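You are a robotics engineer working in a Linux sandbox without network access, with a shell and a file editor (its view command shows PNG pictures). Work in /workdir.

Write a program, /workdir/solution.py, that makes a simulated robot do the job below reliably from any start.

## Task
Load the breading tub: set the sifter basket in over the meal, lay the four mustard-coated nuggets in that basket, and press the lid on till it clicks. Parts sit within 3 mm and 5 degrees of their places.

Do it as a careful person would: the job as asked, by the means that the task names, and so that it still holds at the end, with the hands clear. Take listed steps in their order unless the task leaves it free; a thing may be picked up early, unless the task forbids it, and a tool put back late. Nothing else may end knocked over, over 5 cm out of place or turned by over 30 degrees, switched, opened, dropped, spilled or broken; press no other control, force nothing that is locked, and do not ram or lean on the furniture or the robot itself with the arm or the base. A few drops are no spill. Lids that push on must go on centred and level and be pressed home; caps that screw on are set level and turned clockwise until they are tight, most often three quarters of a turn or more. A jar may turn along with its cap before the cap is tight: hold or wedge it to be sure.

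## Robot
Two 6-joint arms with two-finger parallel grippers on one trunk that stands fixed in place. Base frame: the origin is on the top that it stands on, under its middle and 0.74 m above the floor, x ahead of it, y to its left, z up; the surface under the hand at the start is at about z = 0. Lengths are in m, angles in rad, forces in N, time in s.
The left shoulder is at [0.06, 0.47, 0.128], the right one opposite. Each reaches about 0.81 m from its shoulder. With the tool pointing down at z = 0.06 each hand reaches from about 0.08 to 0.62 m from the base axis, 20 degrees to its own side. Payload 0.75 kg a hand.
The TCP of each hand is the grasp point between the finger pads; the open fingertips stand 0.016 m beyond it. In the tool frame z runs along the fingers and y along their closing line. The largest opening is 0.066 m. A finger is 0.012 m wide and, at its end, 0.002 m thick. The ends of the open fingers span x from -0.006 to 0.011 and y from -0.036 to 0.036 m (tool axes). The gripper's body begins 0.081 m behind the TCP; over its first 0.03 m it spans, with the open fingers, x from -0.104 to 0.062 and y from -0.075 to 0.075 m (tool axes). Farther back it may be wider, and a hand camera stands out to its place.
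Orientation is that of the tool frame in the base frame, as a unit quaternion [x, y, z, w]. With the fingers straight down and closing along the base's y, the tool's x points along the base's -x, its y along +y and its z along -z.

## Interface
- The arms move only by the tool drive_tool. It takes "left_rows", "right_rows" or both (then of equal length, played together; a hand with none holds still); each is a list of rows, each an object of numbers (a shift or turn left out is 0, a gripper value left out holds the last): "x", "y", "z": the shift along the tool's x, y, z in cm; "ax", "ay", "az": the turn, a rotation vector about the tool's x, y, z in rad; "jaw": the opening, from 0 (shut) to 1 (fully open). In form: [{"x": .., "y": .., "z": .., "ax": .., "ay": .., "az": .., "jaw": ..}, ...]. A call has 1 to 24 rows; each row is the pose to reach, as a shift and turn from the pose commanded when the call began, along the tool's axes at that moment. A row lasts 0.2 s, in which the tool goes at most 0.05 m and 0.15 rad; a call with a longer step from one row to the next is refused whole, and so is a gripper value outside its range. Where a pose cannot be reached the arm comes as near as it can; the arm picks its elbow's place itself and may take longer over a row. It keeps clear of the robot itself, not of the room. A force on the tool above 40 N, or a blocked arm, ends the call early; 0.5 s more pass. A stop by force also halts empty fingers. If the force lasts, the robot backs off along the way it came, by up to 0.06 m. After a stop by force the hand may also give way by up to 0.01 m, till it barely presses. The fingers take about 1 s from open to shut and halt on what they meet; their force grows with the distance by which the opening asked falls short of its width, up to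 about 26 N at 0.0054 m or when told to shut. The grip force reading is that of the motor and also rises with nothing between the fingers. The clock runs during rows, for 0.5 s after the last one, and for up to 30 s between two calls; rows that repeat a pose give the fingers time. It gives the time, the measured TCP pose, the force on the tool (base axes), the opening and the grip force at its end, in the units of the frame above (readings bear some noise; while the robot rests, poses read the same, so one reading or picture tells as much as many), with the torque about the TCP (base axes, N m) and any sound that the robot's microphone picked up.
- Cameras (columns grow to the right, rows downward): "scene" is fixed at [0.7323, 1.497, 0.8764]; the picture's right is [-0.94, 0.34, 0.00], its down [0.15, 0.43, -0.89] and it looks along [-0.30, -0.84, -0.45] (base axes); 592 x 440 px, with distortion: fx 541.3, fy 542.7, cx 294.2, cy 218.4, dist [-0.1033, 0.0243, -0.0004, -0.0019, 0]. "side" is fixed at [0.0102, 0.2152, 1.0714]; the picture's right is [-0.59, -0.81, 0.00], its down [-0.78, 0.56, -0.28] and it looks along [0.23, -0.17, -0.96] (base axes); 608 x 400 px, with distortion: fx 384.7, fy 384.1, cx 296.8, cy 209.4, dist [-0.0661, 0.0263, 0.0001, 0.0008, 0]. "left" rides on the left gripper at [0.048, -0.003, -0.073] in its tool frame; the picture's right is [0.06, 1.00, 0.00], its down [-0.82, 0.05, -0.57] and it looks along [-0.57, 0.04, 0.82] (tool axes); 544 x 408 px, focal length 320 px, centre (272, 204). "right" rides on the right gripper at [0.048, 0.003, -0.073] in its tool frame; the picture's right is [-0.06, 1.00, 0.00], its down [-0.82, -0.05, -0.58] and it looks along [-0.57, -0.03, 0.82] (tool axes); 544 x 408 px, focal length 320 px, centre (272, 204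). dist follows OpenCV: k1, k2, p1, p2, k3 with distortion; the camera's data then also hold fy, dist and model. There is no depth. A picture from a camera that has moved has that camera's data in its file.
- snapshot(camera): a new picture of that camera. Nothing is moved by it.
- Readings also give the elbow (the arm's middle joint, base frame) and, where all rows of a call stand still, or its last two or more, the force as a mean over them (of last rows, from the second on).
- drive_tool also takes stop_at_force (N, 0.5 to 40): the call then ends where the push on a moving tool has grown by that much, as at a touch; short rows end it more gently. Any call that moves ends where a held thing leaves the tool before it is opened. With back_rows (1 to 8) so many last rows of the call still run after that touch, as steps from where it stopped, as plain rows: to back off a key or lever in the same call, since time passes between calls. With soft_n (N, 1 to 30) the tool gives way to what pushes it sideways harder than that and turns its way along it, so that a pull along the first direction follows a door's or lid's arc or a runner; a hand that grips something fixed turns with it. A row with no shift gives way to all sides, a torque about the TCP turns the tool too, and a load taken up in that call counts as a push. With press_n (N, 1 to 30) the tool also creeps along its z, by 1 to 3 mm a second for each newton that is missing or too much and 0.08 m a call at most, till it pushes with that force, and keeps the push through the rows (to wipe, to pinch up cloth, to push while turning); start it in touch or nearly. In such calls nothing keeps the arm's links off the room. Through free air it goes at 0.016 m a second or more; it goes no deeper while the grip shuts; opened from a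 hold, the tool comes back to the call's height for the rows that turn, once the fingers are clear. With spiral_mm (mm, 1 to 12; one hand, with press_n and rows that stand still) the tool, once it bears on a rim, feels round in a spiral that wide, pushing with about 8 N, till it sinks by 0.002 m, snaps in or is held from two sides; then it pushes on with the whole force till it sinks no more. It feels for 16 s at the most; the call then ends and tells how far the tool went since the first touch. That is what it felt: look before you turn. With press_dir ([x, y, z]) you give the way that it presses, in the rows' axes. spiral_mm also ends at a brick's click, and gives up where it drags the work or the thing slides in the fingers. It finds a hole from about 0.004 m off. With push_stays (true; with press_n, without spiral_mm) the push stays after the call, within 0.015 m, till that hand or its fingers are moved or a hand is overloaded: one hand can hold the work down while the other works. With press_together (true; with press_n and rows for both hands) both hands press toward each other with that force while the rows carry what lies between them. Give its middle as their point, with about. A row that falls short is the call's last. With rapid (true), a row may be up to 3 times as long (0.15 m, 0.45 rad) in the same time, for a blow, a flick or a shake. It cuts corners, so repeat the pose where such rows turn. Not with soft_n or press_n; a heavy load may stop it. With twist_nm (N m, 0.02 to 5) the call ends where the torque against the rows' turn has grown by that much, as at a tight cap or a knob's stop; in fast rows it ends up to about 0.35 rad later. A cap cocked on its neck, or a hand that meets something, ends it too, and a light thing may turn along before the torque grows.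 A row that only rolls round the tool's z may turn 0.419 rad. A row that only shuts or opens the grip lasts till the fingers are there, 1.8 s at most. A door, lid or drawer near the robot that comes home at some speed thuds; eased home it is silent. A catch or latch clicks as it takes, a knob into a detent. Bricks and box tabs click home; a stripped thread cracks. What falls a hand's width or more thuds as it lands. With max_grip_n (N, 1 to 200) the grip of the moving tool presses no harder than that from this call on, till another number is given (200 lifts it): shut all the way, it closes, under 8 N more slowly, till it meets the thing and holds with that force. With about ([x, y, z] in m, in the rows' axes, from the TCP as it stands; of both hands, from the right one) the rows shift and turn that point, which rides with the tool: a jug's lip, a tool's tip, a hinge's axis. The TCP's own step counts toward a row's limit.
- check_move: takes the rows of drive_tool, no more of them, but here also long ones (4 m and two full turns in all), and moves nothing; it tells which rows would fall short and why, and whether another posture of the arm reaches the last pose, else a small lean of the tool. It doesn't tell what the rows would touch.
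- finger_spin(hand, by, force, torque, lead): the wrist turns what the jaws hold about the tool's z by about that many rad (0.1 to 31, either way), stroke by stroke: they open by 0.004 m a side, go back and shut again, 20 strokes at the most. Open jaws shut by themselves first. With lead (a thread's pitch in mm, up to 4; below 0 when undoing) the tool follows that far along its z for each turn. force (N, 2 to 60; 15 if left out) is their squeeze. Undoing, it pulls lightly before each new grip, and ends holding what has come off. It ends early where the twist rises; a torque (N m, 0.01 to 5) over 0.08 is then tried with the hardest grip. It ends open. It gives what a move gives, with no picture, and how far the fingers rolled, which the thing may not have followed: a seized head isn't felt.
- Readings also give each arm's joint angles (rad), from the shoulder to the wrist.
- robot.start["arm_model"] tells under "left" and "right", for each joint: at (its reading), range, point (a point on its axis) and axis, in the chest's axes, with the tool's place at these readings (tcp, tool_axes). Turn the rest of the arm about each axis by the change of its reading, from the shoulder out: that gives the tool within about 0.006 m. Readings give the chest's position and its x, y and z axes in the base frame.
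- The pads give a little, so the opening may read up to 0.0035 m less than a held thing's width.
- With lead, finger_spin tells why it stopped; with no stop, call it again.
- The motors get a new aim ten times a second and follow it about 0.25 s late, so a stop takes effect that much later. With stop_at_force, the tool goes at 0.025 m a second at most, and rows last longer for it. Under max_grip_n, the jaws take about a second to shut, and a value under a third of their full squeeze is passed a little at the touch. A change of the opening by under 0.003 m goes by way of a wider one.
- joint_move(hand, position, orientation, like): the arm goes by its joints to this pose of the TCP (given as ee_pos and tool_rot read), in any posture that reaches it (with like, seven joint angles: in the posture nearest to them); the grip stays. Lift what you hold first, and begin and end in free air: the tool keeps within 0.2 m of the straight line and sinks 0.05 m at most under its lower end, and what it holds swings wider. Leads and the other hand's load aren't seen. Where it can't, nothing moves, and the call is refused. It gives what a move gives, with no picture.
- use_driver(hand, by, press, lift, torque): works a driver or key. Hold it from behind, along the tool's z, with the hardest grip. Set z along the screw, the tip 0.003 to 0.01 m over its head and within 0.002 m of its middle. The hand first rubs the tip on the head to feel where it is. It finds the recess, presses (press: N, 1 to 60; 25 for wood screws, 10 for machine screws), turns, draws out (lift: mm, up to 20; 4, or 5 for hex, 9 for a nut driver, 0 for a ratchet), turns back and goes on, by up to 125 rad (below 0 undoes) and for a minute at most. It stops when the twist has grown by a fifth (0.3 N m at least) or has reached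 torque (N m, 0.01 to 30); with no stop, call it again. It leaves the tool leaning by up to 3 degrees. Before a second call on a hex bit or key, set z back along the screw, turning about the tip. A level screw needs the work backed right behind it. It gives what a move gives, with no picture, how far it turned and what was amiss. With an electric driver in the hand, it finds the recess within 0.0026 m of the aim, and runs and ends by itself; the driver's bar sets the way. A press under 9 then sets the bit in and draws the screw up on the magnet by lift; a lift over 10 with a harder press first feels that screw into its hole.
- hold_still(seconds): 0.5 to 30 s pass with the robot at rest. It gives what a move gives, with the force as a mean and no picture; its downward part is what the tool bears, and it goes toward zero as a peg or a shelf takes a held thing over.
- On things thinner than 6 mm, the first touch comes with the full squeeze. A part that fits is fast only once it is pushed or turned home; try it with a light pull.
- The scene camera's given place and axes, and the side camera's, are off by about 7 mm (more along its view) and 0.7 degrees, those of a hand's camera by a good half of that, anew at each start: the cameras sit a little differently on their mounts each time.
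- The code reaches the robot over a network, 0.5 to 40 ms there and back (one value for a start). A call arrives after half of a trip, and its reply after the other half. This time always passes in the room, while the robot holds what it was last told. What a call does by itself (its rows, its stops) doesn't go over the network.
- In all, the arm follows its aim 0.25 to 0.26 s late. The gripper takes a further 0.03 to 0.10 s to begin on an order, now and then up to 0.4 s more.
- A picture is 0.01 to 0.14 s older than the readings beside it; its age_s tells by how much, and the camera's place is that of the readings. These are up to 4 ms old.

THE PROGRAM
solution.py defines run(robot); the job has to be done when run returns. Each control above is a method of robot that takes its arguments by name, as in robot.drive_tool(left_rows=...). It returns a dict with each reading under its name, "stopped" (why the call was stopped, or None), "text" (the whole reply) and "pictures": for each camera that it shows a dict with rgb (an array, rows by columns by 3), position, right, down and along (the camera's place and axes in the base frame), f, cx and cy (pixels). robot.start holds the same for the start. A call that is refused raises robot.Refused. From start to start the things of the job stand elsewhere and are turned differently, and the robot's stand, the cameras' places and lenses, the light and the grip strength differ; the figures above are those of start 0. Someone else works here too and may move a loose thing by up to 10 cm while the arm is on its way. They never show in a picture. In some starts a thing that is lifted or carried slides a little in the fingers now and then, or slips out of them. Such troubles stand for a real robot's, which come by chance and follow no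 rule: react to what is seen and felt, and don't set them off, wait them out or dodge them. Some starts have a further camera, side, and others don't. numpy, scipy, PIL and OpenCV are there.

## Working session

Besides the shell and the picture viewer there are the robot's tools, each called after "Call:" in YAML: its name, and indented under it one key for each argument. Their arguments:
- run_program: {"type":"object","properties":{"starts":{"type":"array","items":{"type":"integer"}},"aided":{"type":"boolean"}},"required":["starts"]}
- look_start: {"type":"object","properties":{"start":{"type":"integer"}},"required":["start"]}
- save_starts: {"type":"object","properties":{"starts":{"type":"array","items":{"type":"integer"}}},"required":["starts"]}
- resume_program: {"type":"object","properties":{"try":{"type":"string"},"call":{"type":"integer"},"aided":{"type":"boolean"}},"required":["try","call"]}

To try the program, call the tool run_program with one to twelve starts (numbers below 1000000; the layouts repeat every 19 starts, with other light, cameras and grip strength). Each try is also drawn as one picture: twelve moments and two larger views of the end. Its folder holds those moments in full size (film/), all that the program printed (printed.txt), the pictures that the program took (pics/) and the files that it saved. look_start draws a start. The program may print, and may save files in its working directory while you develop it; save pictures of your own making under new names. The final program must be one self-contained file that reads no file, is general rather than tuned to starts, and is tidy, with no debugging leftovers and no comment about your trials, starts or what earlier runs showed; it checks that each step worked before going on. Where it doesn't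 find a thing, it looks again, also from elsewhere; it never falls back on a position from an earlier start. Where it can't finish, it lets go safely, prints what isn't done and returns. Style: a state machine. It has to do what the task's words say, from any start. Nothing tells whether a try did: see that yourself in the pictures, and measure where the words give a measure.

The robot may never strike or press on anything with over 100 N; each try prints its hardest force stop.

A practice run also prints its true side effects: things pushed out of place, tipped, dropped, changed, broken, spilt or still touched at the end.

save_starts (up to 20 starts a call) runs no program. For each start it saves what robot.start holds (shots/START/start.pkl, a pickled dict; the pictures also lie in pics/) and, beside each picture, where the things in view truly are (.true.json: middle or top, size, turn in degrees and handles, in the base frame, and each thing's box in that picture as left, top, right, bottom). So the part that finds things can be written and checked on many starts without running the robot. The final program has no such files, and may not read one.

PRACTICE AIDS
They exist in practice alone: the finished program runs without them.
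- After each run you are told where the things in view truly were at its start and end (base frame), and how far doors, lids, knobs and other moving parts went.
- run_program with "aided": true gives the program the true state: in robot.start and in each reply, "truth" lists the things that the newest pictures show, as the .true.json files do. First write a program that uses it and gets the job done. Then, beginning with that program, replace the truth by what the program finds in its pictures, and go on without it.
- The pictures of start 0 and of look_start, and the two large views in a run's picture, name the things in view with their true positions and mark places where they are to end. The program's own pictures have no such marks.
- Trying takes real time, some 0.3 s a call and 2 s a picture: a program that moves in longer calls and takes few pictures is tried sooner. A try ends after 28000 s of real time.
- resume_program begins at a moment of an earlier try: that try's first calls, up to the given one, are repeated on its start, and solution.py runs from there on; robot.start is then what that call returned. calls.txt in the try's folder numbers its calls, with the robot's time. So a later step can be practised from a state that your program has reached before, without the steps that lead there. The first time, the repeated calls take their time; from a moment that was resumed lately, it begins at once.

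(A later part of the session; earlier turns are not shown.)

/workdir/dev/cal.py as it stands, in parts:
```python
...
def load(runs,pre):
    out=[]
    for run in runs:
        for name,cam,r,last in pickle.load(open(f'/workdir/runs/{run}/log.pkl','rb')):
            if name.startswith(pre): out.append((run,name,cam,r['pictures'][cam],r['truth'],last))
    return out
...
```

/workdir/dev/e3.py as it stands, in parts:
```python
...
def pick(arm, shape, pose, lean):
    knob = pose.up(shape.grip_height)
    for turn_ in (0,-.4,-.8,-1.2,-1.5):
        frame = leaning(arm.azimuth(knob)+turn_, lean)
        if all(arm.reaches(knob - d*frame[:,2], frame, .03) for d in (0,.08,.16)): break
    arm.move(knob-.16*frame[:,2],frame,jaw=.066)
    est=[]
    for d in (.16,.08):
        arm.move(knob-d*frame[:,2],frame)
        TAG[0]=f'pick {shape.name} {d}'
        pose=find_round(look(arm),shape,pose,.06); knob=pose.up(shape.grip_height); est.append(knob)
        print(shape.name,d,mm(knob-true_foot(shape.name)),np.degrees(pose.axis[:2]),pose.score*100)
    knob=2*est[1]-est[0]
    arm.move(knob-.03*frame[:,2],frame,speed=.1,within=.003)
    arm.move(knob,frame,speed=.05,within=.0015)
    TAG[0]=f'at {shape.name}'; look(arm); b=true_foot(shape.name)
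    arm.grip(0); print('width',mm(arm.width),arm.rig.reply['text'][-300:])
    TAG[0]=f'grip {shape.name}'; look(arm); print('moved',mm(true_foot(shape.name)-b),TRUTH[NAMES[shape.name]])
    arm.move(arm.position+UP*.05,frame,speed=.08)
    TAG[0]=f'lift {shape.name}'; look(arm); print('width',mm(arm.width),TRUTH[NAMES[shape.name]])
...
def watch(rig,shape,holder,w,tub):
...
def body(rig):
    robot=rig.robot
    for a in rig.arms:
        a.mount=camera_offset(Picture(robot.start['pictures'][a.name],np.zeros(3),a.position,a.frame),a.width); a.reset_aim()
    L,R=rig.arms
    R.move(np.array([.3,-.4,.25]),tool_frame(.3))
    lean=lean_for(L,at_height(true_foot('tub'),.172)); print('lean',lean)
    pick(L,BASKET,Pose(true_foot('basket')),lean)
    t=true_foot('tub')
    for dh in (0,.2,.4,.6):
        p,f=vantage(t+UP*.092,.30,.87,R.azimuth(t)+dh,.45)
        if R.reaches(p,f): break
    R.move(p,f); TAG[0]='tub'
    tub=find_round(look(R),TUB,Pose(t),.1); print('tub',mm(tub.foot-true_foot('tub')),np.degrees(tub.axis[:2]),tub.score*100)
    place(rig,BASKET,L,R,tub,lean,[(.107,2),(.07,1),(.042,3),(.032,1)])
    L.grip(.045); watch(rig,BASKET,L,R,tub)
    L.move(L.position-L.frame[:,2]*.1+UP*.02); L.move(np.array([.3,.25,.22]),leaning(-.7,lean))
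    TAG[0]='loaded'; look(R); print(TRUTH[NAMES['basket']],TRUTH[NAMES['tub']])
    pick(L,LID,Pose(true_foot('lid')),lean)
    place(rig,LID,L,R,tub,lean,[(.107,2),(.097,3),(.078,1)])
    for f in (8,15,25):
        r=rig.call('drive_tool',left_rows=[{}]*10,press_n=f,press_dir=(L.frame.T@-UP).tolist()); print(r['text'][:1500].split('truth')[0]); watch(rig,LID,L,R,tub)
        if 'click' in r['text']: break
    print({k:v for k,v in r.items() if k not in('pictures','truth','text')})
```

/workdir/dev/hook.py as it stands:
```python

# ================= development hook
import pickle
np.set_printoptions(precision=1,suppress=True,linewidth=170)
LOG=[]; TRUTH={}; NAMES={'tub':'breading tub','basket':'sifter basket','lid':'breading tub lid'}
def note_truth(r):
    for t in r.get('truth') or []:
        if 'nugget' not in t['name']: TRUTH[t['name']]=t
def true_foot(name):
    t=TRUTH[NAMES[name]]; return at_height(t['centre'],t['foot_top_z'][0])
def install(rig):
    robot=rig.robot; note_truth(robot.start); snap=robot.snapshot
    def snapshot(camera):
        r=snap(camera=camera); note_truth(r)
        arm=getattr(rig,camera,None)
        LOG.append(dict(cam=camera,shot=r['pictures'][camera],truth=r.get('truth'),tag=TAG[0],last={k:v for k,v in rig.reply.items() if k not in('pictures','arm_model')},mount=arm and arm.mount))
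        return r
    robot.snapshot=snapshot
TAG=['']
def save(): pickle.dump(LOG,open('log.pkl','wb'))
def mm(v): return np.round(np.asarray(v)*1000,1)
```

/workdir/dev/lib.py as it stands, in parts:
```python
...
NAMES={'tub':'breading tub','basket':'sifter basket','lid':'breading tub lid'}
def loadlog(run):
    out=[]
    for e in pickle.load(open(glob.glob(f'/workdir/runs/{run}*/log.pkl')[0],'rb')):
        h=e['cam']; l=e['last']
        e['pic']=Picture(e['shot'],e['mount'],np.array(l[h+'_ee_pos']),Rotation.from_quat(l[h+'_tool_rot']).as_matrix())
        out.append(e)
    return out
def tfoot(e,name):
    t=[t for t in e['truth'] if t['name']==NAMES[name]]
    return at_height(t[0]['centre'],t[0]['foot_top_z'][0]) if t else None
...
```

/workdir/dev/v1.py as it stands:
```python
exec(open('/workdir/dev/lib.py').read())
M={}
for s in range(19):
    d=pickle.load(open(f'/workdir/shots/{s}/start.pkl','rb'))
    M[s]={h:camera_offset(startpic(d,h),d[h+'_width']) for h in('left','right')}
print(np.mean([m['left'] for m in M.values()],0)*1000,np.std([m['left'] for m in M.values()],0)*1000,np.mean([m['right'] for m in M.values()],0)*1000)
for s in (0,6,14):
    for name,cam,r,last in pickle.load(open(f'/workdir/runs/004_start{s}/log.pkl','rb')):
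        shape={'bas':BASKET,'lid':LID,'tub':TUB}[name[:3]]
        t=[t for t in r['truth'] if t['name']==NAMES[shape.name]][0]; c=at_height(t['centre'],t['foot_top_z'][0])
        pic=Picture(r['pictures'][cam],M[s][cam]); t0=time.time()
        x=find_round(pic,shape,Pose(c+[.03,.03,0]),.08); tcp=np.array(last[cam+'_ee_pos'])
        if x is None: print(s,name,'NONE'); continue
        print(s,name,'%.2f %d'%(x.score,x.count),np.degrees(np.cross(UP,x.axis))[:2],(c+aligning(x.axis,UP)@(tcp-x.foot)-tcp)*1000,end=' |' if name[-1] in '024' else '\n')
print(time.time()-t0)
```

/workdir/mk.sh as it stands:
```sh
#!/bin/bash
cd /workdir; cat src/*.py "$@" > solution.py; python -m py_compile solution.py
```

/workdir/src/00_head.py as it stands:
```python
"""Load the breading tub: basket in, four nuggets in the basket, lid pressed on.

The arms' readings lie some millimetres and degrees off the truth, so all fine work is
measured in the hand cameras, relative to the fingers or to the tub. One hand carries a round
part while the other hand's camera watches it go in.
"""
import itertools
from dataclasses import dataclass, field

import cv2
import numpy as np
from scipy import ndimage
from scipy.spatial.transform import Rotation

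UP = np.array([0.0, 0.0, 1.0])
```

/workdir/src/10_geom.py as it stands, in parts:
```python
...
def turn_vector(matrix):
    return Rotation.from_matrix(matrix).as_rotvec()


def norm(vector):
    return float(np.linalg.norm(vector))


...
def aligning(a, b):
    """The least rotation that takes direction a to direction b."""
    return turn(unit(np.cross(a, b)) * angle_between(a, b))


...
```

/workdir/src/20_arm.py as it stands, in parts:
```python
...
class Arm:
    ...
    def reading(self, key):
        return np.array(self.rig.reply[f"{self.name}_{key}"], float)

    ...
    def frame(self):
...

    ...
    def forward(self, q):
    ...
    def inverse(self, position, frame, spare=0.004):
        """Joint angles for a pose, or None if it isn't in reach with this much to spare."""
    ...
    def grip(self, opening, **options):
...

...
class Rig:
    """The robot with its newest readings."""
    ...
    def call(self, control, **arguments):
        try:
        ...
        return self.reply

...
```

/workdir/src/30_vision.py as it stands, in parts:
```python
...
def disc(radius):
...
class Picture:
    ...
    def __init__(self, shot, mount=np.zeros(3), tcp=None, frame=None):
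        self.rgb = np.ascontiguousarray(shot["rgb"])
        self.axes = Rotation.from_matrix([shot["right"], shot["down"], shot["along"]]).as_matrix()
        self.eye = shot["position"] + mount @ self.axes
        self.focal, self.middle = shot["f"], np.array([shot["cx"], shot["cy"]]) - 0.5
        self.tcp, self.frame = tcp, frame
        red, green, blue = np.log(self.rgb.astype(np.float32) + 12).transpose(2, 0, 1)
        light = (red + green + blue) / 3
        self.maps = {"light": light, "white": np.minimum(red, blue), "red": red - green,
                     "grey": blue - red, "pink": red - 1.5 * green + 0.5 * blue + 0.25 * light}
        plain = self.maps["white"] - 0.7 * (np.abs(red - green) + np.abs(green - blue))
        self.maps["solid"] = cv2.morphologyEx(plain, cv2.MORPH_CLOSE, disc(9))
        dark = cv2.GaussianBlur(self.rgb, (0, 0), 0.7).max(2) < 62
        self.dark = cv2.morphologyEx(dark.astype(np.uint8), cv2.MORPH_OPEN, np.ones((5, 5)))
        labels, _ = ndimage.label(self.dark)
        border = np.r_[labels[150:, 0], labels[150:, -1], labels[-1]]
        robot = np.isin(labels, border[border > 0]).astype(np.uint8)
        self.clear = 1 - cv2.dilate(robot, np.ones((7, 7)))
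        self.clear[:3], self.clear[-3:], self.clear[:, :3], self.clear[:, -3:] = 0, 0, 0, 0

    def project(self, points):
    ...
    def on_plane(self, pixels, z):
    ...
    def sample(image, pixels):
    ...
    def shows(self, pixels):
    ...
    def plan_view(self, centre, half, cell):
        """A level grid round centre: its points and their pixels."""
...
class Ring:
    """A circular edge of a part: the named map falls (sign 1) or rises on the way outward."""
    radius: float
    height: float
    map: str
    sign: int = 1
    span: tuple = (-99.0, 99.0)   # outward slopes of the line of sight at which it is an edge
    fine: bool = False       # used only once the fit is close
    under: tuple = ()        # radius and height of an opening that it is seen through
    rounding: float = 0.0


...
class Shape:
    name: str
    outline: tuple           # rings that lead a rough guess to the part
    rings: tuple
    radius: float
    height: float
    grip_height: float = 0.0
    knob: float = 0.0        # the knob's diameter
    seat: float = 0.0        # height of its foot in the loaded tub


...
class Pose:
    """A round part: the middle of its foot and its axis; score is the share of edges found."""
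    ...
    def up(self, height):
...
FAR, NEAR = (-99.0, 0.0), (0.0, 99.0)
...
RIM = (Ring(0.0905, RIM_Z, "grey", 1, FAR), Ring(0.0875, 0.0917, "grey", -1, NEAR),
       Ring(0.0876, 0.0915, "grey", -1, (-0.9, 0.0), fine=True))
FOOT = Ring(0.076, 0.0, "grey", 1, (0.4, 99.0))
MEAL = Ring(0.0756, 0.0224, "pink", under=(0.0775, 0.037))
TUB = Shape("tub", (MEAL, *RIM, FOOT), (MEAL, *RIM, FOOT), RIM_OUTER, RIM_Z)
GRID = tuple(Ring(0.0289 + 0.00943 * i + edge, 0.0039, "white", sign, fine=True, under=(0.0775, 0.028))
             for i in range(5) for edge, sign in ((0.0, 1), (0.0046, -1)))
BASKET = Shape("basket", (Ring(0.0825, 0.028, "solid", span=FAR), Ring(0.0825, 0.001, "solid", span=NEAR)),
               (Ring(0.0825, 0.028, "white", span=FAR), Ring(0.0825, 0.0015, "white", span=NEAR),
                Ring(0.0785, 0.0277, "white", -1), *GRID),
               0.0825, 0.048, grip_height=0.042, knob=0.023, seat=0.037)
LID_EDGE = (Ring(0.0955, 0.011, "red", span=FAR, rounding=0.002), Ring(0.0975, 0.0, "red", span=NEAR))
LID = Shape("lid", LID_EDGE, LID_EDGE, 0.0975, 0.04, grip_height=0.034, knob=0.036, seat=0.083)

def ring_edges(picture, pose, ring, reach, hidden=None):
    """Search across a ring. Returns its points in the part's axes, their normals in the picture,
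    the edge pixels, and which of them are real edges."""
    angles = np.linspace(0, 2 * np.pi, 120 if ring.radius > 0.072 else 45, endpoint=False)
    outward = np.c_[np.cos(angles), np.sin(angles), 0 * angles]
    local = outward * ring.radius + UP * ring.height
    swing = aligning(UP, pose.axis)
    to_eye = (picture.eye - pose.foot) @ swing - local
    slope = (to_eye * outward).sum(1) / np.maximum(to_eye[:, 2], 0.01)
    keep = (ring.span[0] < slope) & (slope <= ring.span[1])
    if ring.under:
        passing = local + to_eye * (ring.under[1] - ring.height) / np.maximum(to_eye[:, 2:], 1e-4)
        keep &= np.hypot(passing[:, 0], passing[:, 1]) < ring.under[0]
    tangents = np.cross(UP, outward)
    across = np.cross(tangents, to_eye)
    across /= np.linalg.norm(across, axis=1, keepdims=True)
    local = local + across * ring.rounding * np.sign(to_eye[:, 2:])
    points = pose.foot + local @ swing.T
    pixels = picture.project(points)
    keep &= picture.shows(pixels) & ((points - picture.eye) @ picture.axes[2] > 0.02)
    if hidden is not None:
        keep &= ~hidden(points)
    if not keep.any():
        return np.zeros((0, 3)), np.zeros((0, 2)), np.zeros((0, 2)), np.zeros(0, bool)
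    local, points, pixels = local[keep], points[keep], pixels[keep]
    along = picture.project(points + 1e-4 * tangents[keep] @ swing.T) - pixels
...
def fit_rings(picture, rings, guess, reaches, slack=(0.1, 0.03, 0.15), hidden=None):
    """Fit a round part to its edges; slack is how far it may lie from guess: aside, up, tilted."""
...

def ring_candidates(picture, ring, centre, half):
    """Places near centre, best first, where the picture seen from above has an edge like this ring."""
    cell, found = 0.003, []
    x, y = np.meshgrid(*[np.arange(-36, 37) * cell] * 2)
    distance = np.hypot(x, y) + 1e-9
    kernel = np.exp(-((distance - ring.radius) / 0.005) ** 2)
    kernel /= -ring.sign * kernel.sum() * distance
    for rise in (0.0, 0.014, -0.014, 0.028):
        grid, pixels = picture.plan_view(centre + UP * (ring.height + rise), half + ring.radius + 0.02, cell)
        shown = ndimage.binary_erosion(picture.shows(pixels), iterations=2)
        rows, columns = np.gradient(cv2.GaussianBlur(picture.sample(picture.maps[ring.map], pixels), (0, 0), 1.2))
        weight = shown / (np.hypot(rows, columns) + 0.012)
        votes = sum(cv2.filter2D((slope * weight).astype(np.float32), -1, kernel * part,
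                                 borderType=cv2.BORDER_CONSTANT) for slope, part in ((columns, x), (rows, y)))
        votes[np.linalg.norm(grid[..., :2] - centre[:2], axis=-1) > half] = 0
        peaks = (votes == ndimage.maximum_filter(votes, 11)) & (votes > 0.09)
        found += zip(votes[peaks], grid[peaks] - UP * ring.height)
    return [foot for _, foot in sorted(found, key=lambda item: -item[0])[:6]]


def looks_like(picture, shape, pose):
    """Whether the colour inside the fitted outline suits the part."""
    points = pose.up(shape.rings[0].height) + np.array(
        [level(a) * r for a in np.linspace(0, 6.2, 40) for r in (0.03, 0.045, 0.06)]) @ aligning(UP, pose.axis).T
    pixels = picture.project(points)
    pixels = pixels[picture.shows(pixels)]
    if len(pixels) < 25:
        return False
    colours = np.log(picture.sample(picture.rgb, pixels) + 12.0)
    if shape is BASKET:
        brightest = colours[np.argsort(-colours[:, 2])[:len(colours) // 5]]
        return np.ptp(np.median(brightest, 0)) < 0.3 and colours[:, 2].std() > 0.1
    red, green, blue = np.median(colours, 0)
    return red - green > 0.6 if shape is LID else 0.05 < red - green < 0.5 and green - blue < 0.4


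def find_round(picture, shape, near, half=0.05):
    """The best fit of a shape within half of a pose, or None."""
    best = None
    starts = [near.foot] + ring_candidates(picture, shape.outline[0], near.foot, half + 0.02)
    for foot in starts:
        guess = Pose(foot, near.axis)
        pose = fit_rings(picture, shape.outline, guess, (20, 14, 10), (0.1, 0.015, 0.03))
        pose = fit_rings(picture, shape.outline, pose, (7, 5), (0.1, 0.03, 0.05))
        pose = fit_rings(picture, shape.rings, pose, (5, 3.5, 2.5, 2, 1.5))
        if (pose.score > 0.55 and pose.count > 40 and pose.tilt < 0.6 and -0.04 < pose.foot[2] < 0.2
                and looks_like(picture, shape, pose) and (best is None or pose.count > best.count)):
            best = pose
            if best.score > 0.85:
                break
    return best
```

View /workdir/tmp/a.png

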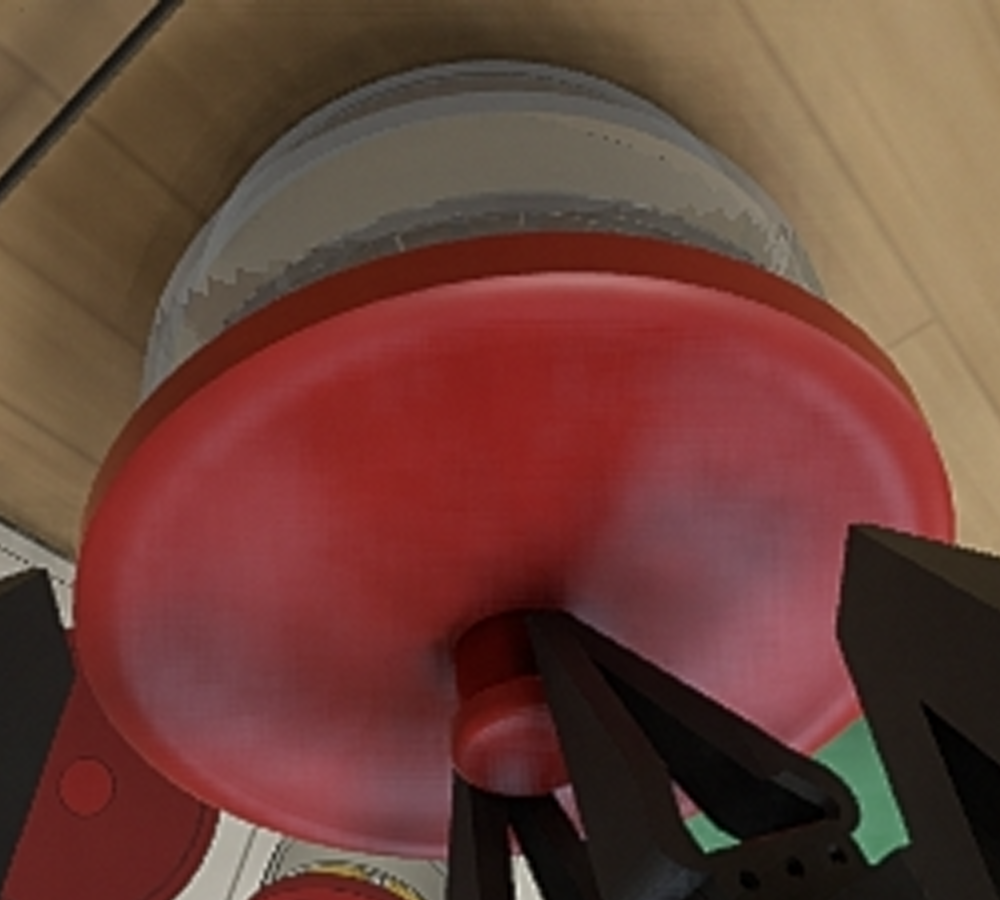

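```bash
cd /workdir; python - <<'E'
s=open('src/30_vision.py').read()
a=s.index('LID_EDGE = ('); b=s.index('def ring_edges')
s=s[:a]+'''LID_EDGE = (Ring(0.0948, 0.012, "red", 1, FAR), Ring(0.0946, -0.0015, "red", 1, NEAR))
LID = Shape("lid", LID_EDGE, (*LID_EDGE, Ring(0.0949, 0.0098, "light", 1, (0.25, 99.0), fine=True)),
            0.0975, 0.04, grip_height=0.033, knob=0.032, seat=0.083)


'''+s[b:]
s=s.replace("""    local = local + across * ring.rounding * np.sign(to_eye[:, 2:])
""","").replace("""    across = np.cross(tangents, to_eye)
    across /= np.linalg.norm(across, axis=1, keepdims=True)
""","").replace("""    rounding: float = 0.0
""","")
s=s.replace('FOOT = Ring(0.076, 0.0,','FOOT = Ring(0.0764, 0.0025,')
a=s.index('def find_round')
s=s[:a]+'''def round_guesses(picture, shape, near, half):
    """Ever wider tries at a part's pose, each good enough to begin a fine fit from."""
    yield near
    for foot in [near.foot] + ring_candidates(picture, shape.outline[0], near.foot, half + 0.02):
        for reaches in ((8, 6), (20, 14, 10)):
            pose = fit_rings(picture, shape.outline, Pose(foot, near.axis), reaches, (0.1, 0.015, 0.03))
            yield fit_rings(picture, shape.outline, pose, (7, 5), (0.1, 0.03, 0.05))


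def find_round(picture, shape, near, half=0.05):
    """The best fit of a shape within half of a pose, or None."""
    best = None
    for guess in round_guesses(picture, shape, near, half):
        pose = fit_rings(picture, shape.rings, guess, (5, 3.5, 2.5, 2, 1.5))
        if (pose.score > 0.55 and pose.count > 40 and pose.tilt < 0.6 and -0.04 < pose.foot[2] < 0.2
                and looks_like(picture, shape, pose) and (best is None or pose.count > best.count)):
            best = pose
            if best.score > 0.75:
                break
    return best
'''
open('src/30_vision.py','w').write(s)
E
cat > dev/v4.py <<'E'
exec(open('/workdir/dev/lib.py').read())
import sys
L=loadlog(sys.argv[1]); e0=[e for e in L if e['tag']=='tub'][0]; tub=find_round(e0['pic'],TUB,Pose(tfoot(e0,'tub')),.07); S=aligning(UP,tub.axis)
for i,e in enumerate(L):
    if e['cam']!='right' or e is e0: continue
    shape=LID if 'lid' in e['tag'] else BASKET
    t=[t for t in e['truth'] if t['name']==NAMES[shape.name]][0]; tp=tub.foot+S@(t['centre']-UP*shape.height/2-tfoot(e0,'tub'))
    for off in ([.002,.001,0],[.02,-.015,.005]):
        t0=time.time(); x=find_round(e['pic'],shape,Pose(tp+off,tub.axis),.04)
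        print(i,e['tag'],x and ((x.foot-tp)*1000,np.degrees(x.axis-tub.axis)[:2],round(x.score,2)),'%.1fs'%(time.time()-t0),end=' | ')
    print()
E
python dev/v4.py 007; python dev/v1.py | grep -c NONE
```

```text
6 watch basket (array([ 1. ,  0.5, -1.6]), array([-0.2,  0. ]), 0.88) 0.1s | 6 watch basket (array([ 1. ,  0.5, -1.6]), array([-0.2,  0. ]), 0.88) 0.6s | 
7 watch basket (array([ 0.3,  0.3, -1.7]), array([-0.3, -0.5]), 0.88) 0.1s | 7 watch basket (array([ 0.3,  0.3, -1.7]), array([-0.3, -0.5]), 0.88) 0.6s | 
8 watch basket (array([ 0.5, -0.5, -1.5]), array([-0. , -0.2]), 0.89) 0.1s | 8 watch basket (array([ 0.5, -0.5, -1.5]), array([-0. , -0.2]), 0.89) 0.6s | 
9 watch basket (array([ 0.1,  0.5, -1.6]), array([0.2, 0.1]), 0.86) 0.1s | 9 watch basket None 2.2s | 
10 watch basket (array([ 1.1,  0.5, -2.3]), array([-0.1, -0.2]), 0.89) 0.1s | 10 watch basket None 2.2s | 
11 loaded (array([ 0.9,  0.5, -2.5]), array([-0. , -0.1]), 0.9) 0.1s | 11 loaded None 2.3s | 
17 watch lid (array([-0.9,  1.1, -2. ]), array([ 0.5, -0.3]), 0.81) 0.0s | 17 watch lid (array([-0.9,  1.1, -2. ]), array([ 0.5, -0.3]), 0.82) 0.4s | 
18 watch lid (array([ 0.4,  0.6, -0.8]), array([-0. , -0.3]), 0.87) 0.0s | 18 watch lid (array([ 0.4,  0.5, -0.9]), array([ 0. , -0.2]), 0.9) 0.2s | 
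19 watch lid (array([ 0.7, -0.2, -1.6]), array([0. , 0.5]), 0.83) 0.0s | 19 watch lid (array([ 0.7, -0.2, -1.6]), array([0. , 0.5]), 0.82) 0.3s | 
20 watch lid (array([ 0.5, -0.3, -1.3]), array([ 0. , -0.3]), 0.9) 0.0s | 20 watch lid (array([ 0.5, -0.3, -1.3]), array([ 0. , -0.3]), 0.9) 0.3s | 
21 watch lid (array([ 0.2,  0.1, -0.8]), array([-0.1,  0.2]), 0.88) 0.1s | 21 watch lid (array([ 0.2,  0.1, -0.8]), array([-0.1,  0.2]), 0.88) 0.3s | 
22 watch lid (array([ 0. , -0.3, -0.5]), array([-0.2,  0.4]), 0.9) 0.0s | 22 watch lid (array([ 0. , -0.3, -0.5]), array([-0.2,  0.4]), 0.9) 0.3s | 
23 watch lid (array([ 0.4, -0.9, -0.4]), array([0.4, 0.2]), 0.86) 0.0s | 23 watch lid (array([ 0.5, -0.9, -0.5]), array([0.4, 0.2]), 0.86) 0.3s | 
24 watch lid (array([ 0.5, -0.5, -1. ]), array([ 0.2, -0.4]), 0.86) 0.0s | 24 watch lid (array([ 0.5, -0.5, -1. ]), array([ 0.2, -0.4]), 0.87) 0.3s | 
25 watch lid (array([ 0.4,  1.3, -1.1]), array([ 0.4, -2.7]), 0.89) 0.0s | 25 watch lid (array([ 0.4,  1.3, -1.1]), array([ 0.4, -2.7]), 0.89) 0.2s | 
26 watch lid (array([ 1.2,  0.3, -0.3]), array([ 0.1, -4.1]), 0.86) 0.0s | 26 watch lid (array([ 1.2,  0.3, -0.3]), array([ 0.1, -4.1]), 0.86) 0.3s | 
0
```

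```bash
cd /workdir; python - <<'E'
s=open('src/30_vision.py').read()
s=s.replace("""        plain = self.maps["white"] - 0.7 * (np.abs(red - green) + np.abs(green - blue))
        self.maps["solid"] = cv2.morphologyEx(plain, cv2.MORPH_CLOSE, disc(9))
""","""        self.yellow = ((green - blue > 0.8) & (red > green - 0.05) & (red - green < 0.6)).astype(np.uint8)
""")
s=s.replace("""        self.clear = 1 - cv2.dilate(robot, np.ones((7, 7)))
        self.clear[:3], self.clear[-3:], self.clear[:, :3], self.clear[:, -3:] = 0, 0, 0, 0
""","""        self.open = np.pad(1 - cv2.dilate(robot, disc(3))[3:-3, 3:-3], 3)
        mustard = cv2.morphologyEx(cv2.morphologyEx(self.yellow, cv2.MORPH_OPEN, disc(2)), cv2.MORPH_CLOSE, disc(7))
        self.clear = self.open & ~cv2.dilate(mustard, disc(4))
""")
a=s.index('BASKET = Shape'); b=s.index('LID_EDGE = (')
s=s[:a]+'''BASKET = Shape("basket", (Ring(0.0825, 0.028, "white", 1, FAR), Ring(0.0825, 0.0015, "white", 1, NEAR),
                          Ring(0.0785, 0.0277, "white", -1), *GRID),
               0.0825, 0.048, grip_height=0.042, knob=0.023, seat=0.038)
'''+s[b:]
s=s.replace('''LID_EDGE = (Ring(0.0948, 0.012, "red", 1, FAR), Ring(0.0946, -0.0015, "red", 1, NEAR))
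LID = Shape("lid", LID_EDGE, (*LID_EDGE, Ring(0.0949, 0.0098, "light", 1, (0.25, 99.0), fine=True)),
''','''LID = Shape("lid", (Ring(0.0948, 0.012, "red", 1, FAR), Ring(0.0946, -0.0015, "red", 1, NEAR),
                    Ring(0.0949, 0.0098, "light", 1, (0.25, 99.0), fine=True)),
''')
s=s.replace('Shape("tub", (MEAL, *RIM, FOOT), (MEAL','Shape("tub", (MEAL')
s=s.replace("""    outline: tuple           # rings that lead a rough guess to the part
""","")
a=s.index('def ring_candidates'); b=s.index('def looks_like')
s=s[:a]+'''def centre_votes(picture, name, centre, half, cell, order, profile):
    """Peaks (vote, point) near centre of how well the edges of a map, seen from above, point to there.

    Order 1 asks for a rise toward the point, order 4 for rings and spokes round it; profile weighs
    the edges by their distance."""
    grid, pixels = picture.plan_view(centre, half + 0.11, cell)
    shown = ndimage.binary_erosion(picture.shows(pixels), iterations=2)
    rows, columns = np.gradient(cv2.GaussianBlur(picture.sample(picture.maps[name], pixels), (0, 0), 1.1))
    size = np.hypot(rows, columns)
    edges = np.exp(1j * order * np.arctan2(rows, columns)) * shown * size / (size + 0.012 * order)
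    x, y = np.meshgrid(*[np.arange(-int(0.108 / cell), int(0.108 / cell) + 1) * cell] * 2)
    weights = profile(np.hypot(x, y))
    votes = signal.fftconvolve(edges, np.exp(-1j * order * np.arctan2(y, x)) * weights / weights.sum(), "same").real
    votes[np.linalg.norm(grid[..., :2] - centre[:2], axis=-1) > half] = 0
    peaks = (votes == ndimage.maximum_filter(votes, int(0.033 / cell))) & (votes > 0.09 / order)
    return list(zip(votes[peaks], grid[peaks]))


def strongest(peaks, count):
    return [point for _, point in sorted(peaks, key=lambda peak: -peak[0])[:count]]


'''+s[b:]
a=s.index('def round_guesses'); b=s.index('def find_round')
s=s[:a]+'''def round_guesses(picture, shape, near, half):
    """Ever wider tries at a part's pose, each good enough to begin a fine fit from."""
    yield near
    if shape is BASKET:
        floor = GRID[0].height
        peaks = centre_votes(picture, "white", near.up(floor), half + 0.02, 0.0015, 4,
                             lambda r: (r > 0.02) & (r < 0.07))
        for point in strongest(peaks, 2):
            for rise in (0.0, 0.009, -0.009, 0.018, -0.018, 0.028, -0.028, 0.04, -0.04):
                yield Pose(picture.on_plane(picture.project(point), point[2] + rise) - floor * UP, near.axis)
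        return
    ring, peaks = shape.rings[0], []
    for rise in (0.0, 0.014, -0.014, 0.028):
        peaks += centre_votes(picture, ring.map, near.up(ring.height + rise), half + 0.02, 0.003, 1,
                              lambda r: np.exp(-((r - ring.radius) / 0.005) ** 2))
    for point in [near.up(ring.height)] + strongest(peaks, 6):
        guess = Pose(point - ring.height * UP, near.axis)
        for reaches in ((8, 6), (20, 14, 10)):
            pose = fit_rings(picture, shape.rings, guess, reaches, (0.1, 0.015, 0.03))
            yield fit_rings(picture, shape.rings, pose, (7, 5), (0.1, 0.03, 0.05))


'''+s[b:]
open('src/30_vision.py','w').write(s)
s=open('src/00_head.py').read().replace('from scipy import ndimage','from scipy import ndimage, signal'); open('src/00_head.py','w').write(s)
E
python dev/v4.py 007 | head -8; python dev/v1.py
```

```text
6 watch basket (array([ 1.1,  0.5, -1.6]), array([-0.2,  0. ]), 0.88) 0.1s | 6 watch basket None 2.1s | 
7 watch basket (array([ 0.3,  0.3, -1.7]), array([-0.3, -0.5]), 0.88) 0.1s | 7 watch basket None 2.0s | 
8 watch basket (array([ 0.5, -0.5, -1.5]), array([-0. , -0.2]), 0.88) 0.1s | 8 watch basket None 2.1s | 
9 watch basket (array([ 0.2,  0.5, -1.6]), array([0.2, 0.1]), 0.85) 0.1s | 9 watch basket None 1.9s | 
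10 watch basket (array([ 1.1,  0.6, -2.3]), array([-0.1, -0.2]), 0.88) 0.1s | 10 watch basket None 2.1s | 
11 loaded (array([ 0.9,  0.5, -2.5]), array([-0. , -0.1]), 0.9) 0.1s | 11 loaded None 2.1s | 
17 watch lid (array([-0.9,  1.1, -2. ]), array([ 0.5, -0.3]), 0.81) 0.0s | 17 watch lid (array([-0.9,  1.1, -2. ]), array([ 0.5, -0.3]), 0.81) 0.4s | 
18 watch lid (array([ 0.6,  0.4, -1.2]), array([-0. ,  0.1]), 0.83) 0.0s | 18 watch lid (array([ 0.6,  0.4, -1.2]), array([-0. ,  0.1]), 0.83) 0.3s | 
[-1.5 -0.3  1.3] [2.9 2.  3.6] [-0.2  0.1 -0.5]
0 bas0 NONE
0 bas1 NONE
0 bas2 NONE
0 bas3 NONE
0 bas4 NONE
0 bas5 NONE
0 lid0 1.00 86 [-2.5  2.6] [ 0.7  1.9 -0. ] |0 lid1 1.00 61 [-2.5  2.3] [2.  0.8 1.8]
0 lid2 1.00 77 [-4.3  0.9] [-4.2  1.3 -0.6] |0 lid3 1.00 81 [-1.   2.5] [  7.9 -14.8   7.3]
0 tub0 0.91 264 [0.9 2. ] [ 1.8 -3.7 -3.1] |0 tub1 0.93 225 [1.3 2.9] [-3.3 -2.2 -2.8]
0 tub2 0.91 198 [0.9 0.1] [ 6.1 -4.2 -3.8] |0 tub3 0.76 160 [-1.7  0.1] [ 4.5 -6.6 -1.3]
0 tub4 0.63 126 [-1.2 -1.3] [ 7.4 -6.6 -2.6] |0 tub5 0.83 163 [-0.2  0.4] [ 1.8 -5.1 -2.9]
6 bas0 NONE
6 bas1 NONE
6 bas2 NONE
6 bas3 NONE
6 bas4 NONE
6 bas5 NONE
6 lid0 0.97 99 [ 0.1 -1.7] [ 1.8  4.5 -1.6] |6 lid1 1.00 62 [-0.4 -1.7] [0.6 2.3 0.2]
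6 lid2 1.00 79 [-0.2 -1.1] [-1.5 -2.6 -2.3] |6 lid3 1.00 82 [-1.9 -0.7] [7.3 3.2 1.3]
6 tub0 0.86 285 [ 0.3 -2.1] [ 4.6 -6.8  1. ] |6 tub1 0.94 269 [ 0.5 -1.6] [ 2.6 -6.2  2.6]
6 tub2 0.82 182 [-0.5 -3.2] [ 7.6 -4.9 -0.3] |6 tub3 0.79 168 [-0.8 -3.2] [ 10.7 -14.4  -3.3]
6 tub4 0.74 157 [-1.3 -4.1] [11.4 -9.9 -4. ] |6 tub5 0.78 160 [-0.6 -3.1] [ 5.9 -8.2 -1.2]
14 bas0 NONE
14 bas1 NONE
14 bas2 NONE
14 bas3 NONE
14 bas4 NONE
14 bas5 NONE
14 lid0 1.00 86 [-1.9  3.4] [-0.6  1.3 -2.3] |14 lid1 1.00 60 [-2.   3.3] [-1.2  0.6  1.1]
14 lid2 1.00 79 [-2.9  1.9] [-2.2  3.3 -1.2] |14 lid3 1.00 84 [-0.3  2.7] [ 3.5 -9.4  2.7]
14 tub0 0.90 297 [2.8 1.1] [ 4.3 -2.  -1.4] |14 tub1 1.00 284 [2.5 1.1] [ 3.6 -3.2  0.5]
14 tub2 0.79 190 [2.7 0.8] [ 1.7 -2.2 -3.3] |14 tub3 0.81 178 [2.5 1.8] [ 6.9 -1.2 -0.4]
14 tub4 0.74 153 [2.7 1.3] [ 2.7 -0.7 -3.3] |14 tub5 0.85 185 [2.7 1.2] [ 3.5 -2.6 -2.3]
0.47731852531433105
```

```bash
cd /workdir; cat > dev/v2.py <<'E'
exec(open('/workdir/dev/lib.py').read())
L=loadlog('007')
for i in (0,1,6,11):
    e=L[i]; pic=e['pic']; c=tfoot(e,'basket'); x=find_round(pic,BASKET,Pose(c),.01)
    for cell in (.0015,.001):
        pk=centre_votes(pic,'white',c+[.02,0,.004],.08,cell,4,lambda r:(r>.02)&(r<.07))
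        print(i,cell,x and (x.foot-c)*1000,[(round(v,3),(p-c)[:2]*1000) for v,p in sorted(pk,key=lambda k:-k[0])[:4]])
E
python dev/v2.py
```

```text
0 0.0015 None [(np.float64(0.078), array([ 11.5, -37. ])), (np.float64(0.072), array([-15.5, -41.5])), (np.float64(0.07), array([98.5, -1. ])), (np.float64(0.035), array([35.5, 68. ]))]
0 0.001 None [(np.float64(0.106), array([  1., -19.])), (np.float64(0.052), array([99.,  3.])), (np.float64(0.033), array([58., 55.])), (np.float64(0.032), array([35., 68.]))]
1 0.0015 None [(np.float64(0.081), array([ 14.5, -31. ])), (np.float64(0.054), array([98.5,  9.5])), (np.float64(0.042), array([37. , 72.5]))]
1 0.001 None [(np.float64(0.118), array([  2., -16.])), (np.float64(0.039), array([35., 72.])), (np.float64(0.039), array([99.,  9.]))]
6 0.0015 None [(np.float64(0.061), array([ 76., -34.])), (np.float64(0.055), array([ 47.5, -50.5])), (np.float64(0.05), array([34. , 18.5])), (np.float64(0.04), array([-18.5,  29. ]))]
6 0.001 None [(np.float64(0.111), array([ 0., 17.])), (np.float64(0.048), array([ 39., -50.])), (np.float64(0.046), array([ 87., -25.])), (np.float64(0.045), array([-32., -44.]))]
11 0.0015 None [(np.float64(0.083), array([ 79., -40.])), (np.float64(0.073), array([31. ,  9.5])), (np.float64(0.073), array([-9.5, 36.5])), (np.float64(0.064), array([-15.5,  -1. ]))]
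11 0.001 None [(np.float64(0.184), array([ 3., 10.])), (np.float64(0.065), array([ 67., -46.])), (np.float64(0.03), array([54., 66.]))]
```

```bash
cd /workdir; sed -i 's/half + 0.02, 0.0015, 4,/half + 0.02, 0.001, 4,/; s/(0, 0), 1.1))/(0, 0), 1.0))/' src/30_vision.py; python dev/v4.py 007 | head -6; python dev/v1.py | grep bas
```

```text
6 watch basket (array([ 1.1,  0.5, -1.6]), array([-0.2,  0. ]), 0.88) 0.1s | 6 watch basket (array([ 1.1,  0.5, -1.6]), array([-0.2,  0. ]), 0.88) 0.4s | 
7 watch basket (array([ 0.3,  0.3, -1.7]), array([-0.3, -0.5]), 0.88) 0.1s | 7 watch basket (array([ 0.3,  0.3, -1.7]), array([-0.3, -0.5]), 0.88) 0.3s | 
8 watch basket (array([ 0.5, -0.5, -1.5]), array([-0. , -0.2]), 0.88) 0.1s | 8 watch basket (array([ 0.5, -0.5, -1.5]), array([-0. , -0.2]), 0.88) 0.3s | 
9 watch basket (array([ 0.2,  0.5, -1.6]), array([0.2, 0.1]), 0.85) 0.1s | 9 watch basket (array([ 0.2,  0.5, -1.6]), array([0.2, 0.1]), 0.85) 0.3s | 
10 watch basket (array([ 1.1,  0.6, -2.3]), array([-0.1, -0.2]), 0.88) 0.1s | 10 watch basket (array([ 1.1,  0.6, -2.3]), array([-0.1, -0.2]), 0.88) 0.3s | 
11 loaded (array([ 0.9,  0.5, -2.5]), array([-0. , -0.1]), 0.9) 0.1s | 11 loaded (array([ 0.9,  0.4, -2.5]), array([-0. , -0.1]), 0.9) 0.3s | 
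0 bas0 0.95 589 [-2.  3.] [ 1.4 -8.8  0.9] |0 bas1 0.80 385 [-1.7  2.7] [ 2.  -7.4  0.5]
0 bas2 0.83 439 [-1.4  2.9] [ -0.3 -13.5   3.3] |0 bas3 0.86 519 [-2.9  3.2] [-5.3 -5.5 -1.4]
0 bas4 0.89 540 [-1.9  3.8] [ -8.1 -14.4   4.6] |0 bas5 0.91 562 [-2.   2.6] [ 1.9 -8.4 -1.9]
6 bas0 0.91 607 [-1.8 -0.2] [ 1.6  3.8 -0.2] |6 bas1 0.78 418 [-1.8 -0.7] [3.3 5.  0.7]
6 bas2 0.80 451 [-2.2  0. ] [ 3.2  3.1 -0.7] |6 bas3 0.86 538 [-1.4 -0.1] [-2.9  2.4 -2.9]
6 bas4 0.85 524 [-2.4  0.6] [-0.4  1.3 -4.3] |6 bas5 0.91 594 [-0.8 -0.9] [4.1 7.  1.3]
14 bas0 0.95 584 [-0.6  3.3] [ 0.4 -5.5  2.8] |14 bas1 0.80 379 [-0.4  3.2] [-0.1 -4.2  1.8]
14 bas2 0.81 438 [0.  3.1] [-2.2 -9.   2.9] |14 bas3 0.83 495 [-1.9  3. ] [-1.7  1.  -0. ]
14 bas4 NONE
14 bas5 0.94 556 [-0.2  3.7] [-0.8 -4.2 -2.4]
```

```bash
cd /workdir; python - <<'E'
s=open('src/30_vision.py').read()
s=s.replace("""- floor * UP, near.axis)
        return
""","""- floor * UP, near.axis)
""")
open('src/30_vision.py','w').write(s)
s=open('dev/e3.py').read()
a=s.index("    for f in (8,15,25)")
s=s[:a]+'''    for f in (6,12,18,24,30):
        r=rig.call('drive_tool',left_rows=[{}]*10,press_n=f,press_dir=(L.frame.T@-UP).tolist()); print('press',f,r['stopped'],r['left_mean force'],[l for l in r['text'].split('\\n') if not l.startswith(('left','right','chest','time'))],[k for k in r if not k.startswith(('left','right','chest'))]); watch(rig,LID,L,R,tub)
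        if 'click' in r['text']: break
    L.grip(.066); watch(rig,LID,L,R,tub)
'''
s=s.replace("print('width',mm(arm.width),arm.rig.reply['text'][-300:])","print('width',mm(arm.width))")
open('dev/e3.py','w').write(s)
E
python dev/v1.py | grep -c NONE; ./mk.sh dev/hook.py dev/e3.py
```

```text
0
```

Call:
run_program:
  starts: [6]
  aided: true

```text
start 6: the program ran to its end; ended at 91 s after 86 calls; force stops 0; side effects: breader lid is still touched; picture: runs/008_start6/film.png
truly, at the start (base frame, m): breading tub middle [0.309, -0.083, 0.046], turned 3.0 degrees; sifter basket middle [0.246, 0.191, 0.032], turned -173.0 degrees; mustard-coated catfish nugget middle [0.153, 0.033, 0.011], turned -15.0 degrees; mustard-coated catfish nugget middle [0.236, -0.29, 0.016], turned 50.0 degrees; mustard-coated catfish nugget middle [0.309, -0.261, 0.016], turned 16.0 degrees; mustard-coated catfish nugget middle [0.178, -0.388, 0.011], turned 17.0 degrees; breading tub lid middle [0.285, 0.46, 0.028], turned 61.0 degrees; square glass dish middle [0.305, -0.305, 0.014], turned -90.0 degrees; green drying board middle [0.305, 0.327, 0.004], turned -89.0 degrees; breading tub leaflet middle [0.552, 0.058, 0.133], turned -90.0 degrees
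truly, at the end (base frame, m): breading tub middle [0.314, -0.092, 0.046], turned 3.0 degrees; sifter basket middle [0.312, -0.094, 0.062], turned 178.0 degrees; mustard-coated catfish nugget middle [0.153, 0.033, 0.011], turned -15.0 degrees; mustard-coated catfish nugget middle [0.236, -0.29, 0.016], turned 50.0 degrees; mustard-coated catfish nugget middle [0.309, -0.261, 0.016], turned 16.0 degrees; mustard-coated catfish nugget middle [0.178, -0.388, 0.011], turned 17.0 degrees; breading tub lid middle [0.314, -0.092, 0.104], turned -2.0 degrees; square glass dish middle [0.305, -0.305, 0.014], turned -90.0 degrees; breading tub leaflet middle [0.552, 0.058, 0.133], turned -90.0 degrees; green drying board middle [0.305, 0.327, 0.004], turned -89.0 degrees
 [  4.6 -11.5  -2.1]
seen [-0.9 -0.5 43. ] true [-2. -1. 45.] tilt 0.3 0 score 0.89 [ 0.  -2.3 -3.6]
seen [ 0.1 -1.2 36.2] true [-1. -2. 38.] tilt 0.3 0 score 0.86 [-2.3  1.9  4.7]
seen [ 0.1 -1.  35.7] true [-1. -2. 38.] tilt 0.1 0 score 0.83 [-0.3 -0.9  3. ]
{'name': 'sifter basket', 'centre': [0.308, -0.085, 0.062], 'size': [0.165, 0.165, 0.048], 'yaw': 178.0, 'tilt': 0, 'foot_top_z': [0.038, 0.086]} {'name': 'breading tub', 'centre': [0.309, -0.083, 0.046], 'size': [0.181, 0.181, 0.092], 'yaw': 3.0, 'tilt': 0, 'foot_top_z': [0.0, 0.092]}
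lid 0.16 [ 1.5 -4.  38. ] [-1.8  1.2] 100.0
lid 0.08 [ 0.3 -2.6 36. ] [-1.8  1.4] 100.0
width 31.6
moved [ 0. -1.  0.] {'name': 'breading tub lid', 'centre': [0.285, 0.459, 0.028], 'size': [0.195, 0.195, 0.04], 'yaw': 61.0, 'tilt': 0, 'foot_top_z': [0.008, 0.049]}
width 31.6 {'name': 'breading tub lid', 'centre': [0.284, 0.459, 0.078], 'size': [0.195, 0.195, 0.04], 'yaw': 61.0, 'tilt': 1, 'foot_top_z': [0.057, 0.099]}
seen [  2.5   2.8 121.7] true [  3.   2. 122.] tilt 1.0 1 score 0.84 [-3.7  8.5 -2.1]
seen [  2.9   1.2 103.1] true [  3.   1. 104.] tilt 0.3 1 score 0.92 [  6.  -11.1   0.2]
seen [  1.2  -1.3 109. ] true [  1.  -2. 109.] tilt 0.3 1 score 0.81 [ 2.8 -4.2 -1.8]
seen [ -0.3  -0.2 100.9] true [  0.  -1. 100.] tilt 0.4 1 score 0.90 [  4.1 -10.7   1.2]
seen [-1.  -0.9 98.8] true [-1. -1. 98.] tilt 0.3 1 score 0.89 [  3.7 -10.5   0.1]
seen [-0.5 -0.4 95.7] true [-1. -1. 95.] tilt 0.2 1 score 0.90 [  4.8 -10.8   0.9]
seen [ 0.4 -0.9 84.6] true [ 0.  0. 85.] tilt 0.5 0 score 0.90 [-0.4 -1.4 12.2]
press 6 None [-1.79, 2.41, 7.69] [] ['stopped', 'text', 'time', 'truth', 'pictures']
seen [ 0.5 -0.9 84.8] true [ 1.  0. 85.] tilt 0.5 0 score 0.87 [-0.9  0.5  8.3]
press 12 None [-0.84, 0.04, 12.46] [] ['stopped', 'text', 'time', 'truth', 'pictures']
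seen [ 1.  -1.5 84.6] true [ 0.  0. 85.] tilt 0.5 0 score 0.89 [-1.   0.1 13.8]
press 18 None [-1.61, 1.89, 16.73] [] ['stopped', 'text', 'time', 'truth', 'pictures']
seen [ 2.  -3.4 84.5] true [ 0. -1. 85.] tilt 0.5 0 score 0.86 [-2.2  2.3 18.7]
press 24 None [-2.26, 2.85, 22.73] ['heard: snap'] ['stopped', 'text', 'time', 'heard', 'truth', 'pictures']
seen [ 3.4 -5.4 83.4] true [ 0.  0. 84.] tilt 0.6 0 score 0.92 [-2.1  2.9 24.2]
press 30 None [-2.41, 3.5, 29.29] [] ['stopped', 'text', 'time', 'truth', 'pictures']
seen [ 4.9 -7.9 83.2] true [ 0.  0. 84.] tilt 0.9 0 score 0.91 [-3.3  4.7 31.6]
seen [ 4.9 -8.  82.9] true [ 0.  0. 84.] tilt 0.9 0 score 0.91 [ 1.2  4.8 29.2]
```

```bash
cd /workdir; cat > dev/k1.py <<'E'
exec(open('/workdir/dev/lib.py').read())
np.set_printoptions(precision=2)
class Rb: pass
for s in (0,6,14):
    rb=Rb(); rb.start=pickle.load(open(f'shots/{s}/start.pkl','rb')); rig=Rig(rb)
    C=pickle.load(open(f'runs/004_start{s}/calls.pkl','rb'))
    for a in rig.arms:
        X=[];T=[];G=[]
        for h,cmd,r in C:
            if h!=a.name: continue
            rig.reply=r; aim=a.inverse(cmd[0],cmd[1],.001); q=a.joints
            if aim is None or np.abs(aim-q).max()>.1: continue
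            p,R=a.forward(q); J=np.array([np.r_[a.forward(q+d)[0]-p,turn_vector(a.forward(q+d)[1]@R.T)]/1e-5 for d in np.eye(6)*1e-5])
            T.append(J@np.r_[a.reading('wrist_force'),a.reading('moment')]); X.append(aim-q)
            G.append([a.upper*np.sin(q[1]+a.crook),a.fore*np.sin(q[1]+q[2]),a.hand*np.sin(q[1]+q[2]+q[4]),1])
        X,T,G=map(np.array,(X,T,G)); out=[]
        for j in range(6):
            A=np.c_[X[:,j],G]; c=np.linalg.lstsq(A,T[:,j],rcond=None)[0]; out.append((round(c[0],1),round(np.std(T[:,j]-A@c)/np.std(T[:,j]),2)))
        print(s,a.name,len(X),[(float(a),float(b)) for a,b in out])
E
python dev/k1.py
```

```text
0 left 80 [(-21.1, 0.91), (6.1, 0.95), (-144.8, 0.49), (3.9, 0.97), (37.3, 0.92), (-4.3, 0.81)]
0 right 65 [(-12.7, 0.96), (-1.2, 0.77), (-16.9, 0.85), (-13.9, 0.91), (-9.6, 0.85), (-5.7, 0.79)]
6 left 80 [(-23.1, 0.8), (2.9, 0.95), (-123.8, 0.56), (21.2, 0.88), (25.1, 0.95), (-7.4, 0.56)]
6 right 61 [(-21.5, 0.85), (-2.9, 0.89), (-11.2, 0.9), (0.1, 1.0), (0.1, 0.92), (-2.2, 0.88)]
14 left 80 [(-23.6, 0.87), (-2.8, 0.92), (-112.5, 0.6), (13.1, 0.91), (38.9, 0.85), (-6.5, 0.64)]
14 right 66 [(-18.6, 0.86), (41.4, 0.66), (-146.4, 0.58), (7.3, 0.94), (24.1, 0.95), (-6.1, 0.75)]
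```

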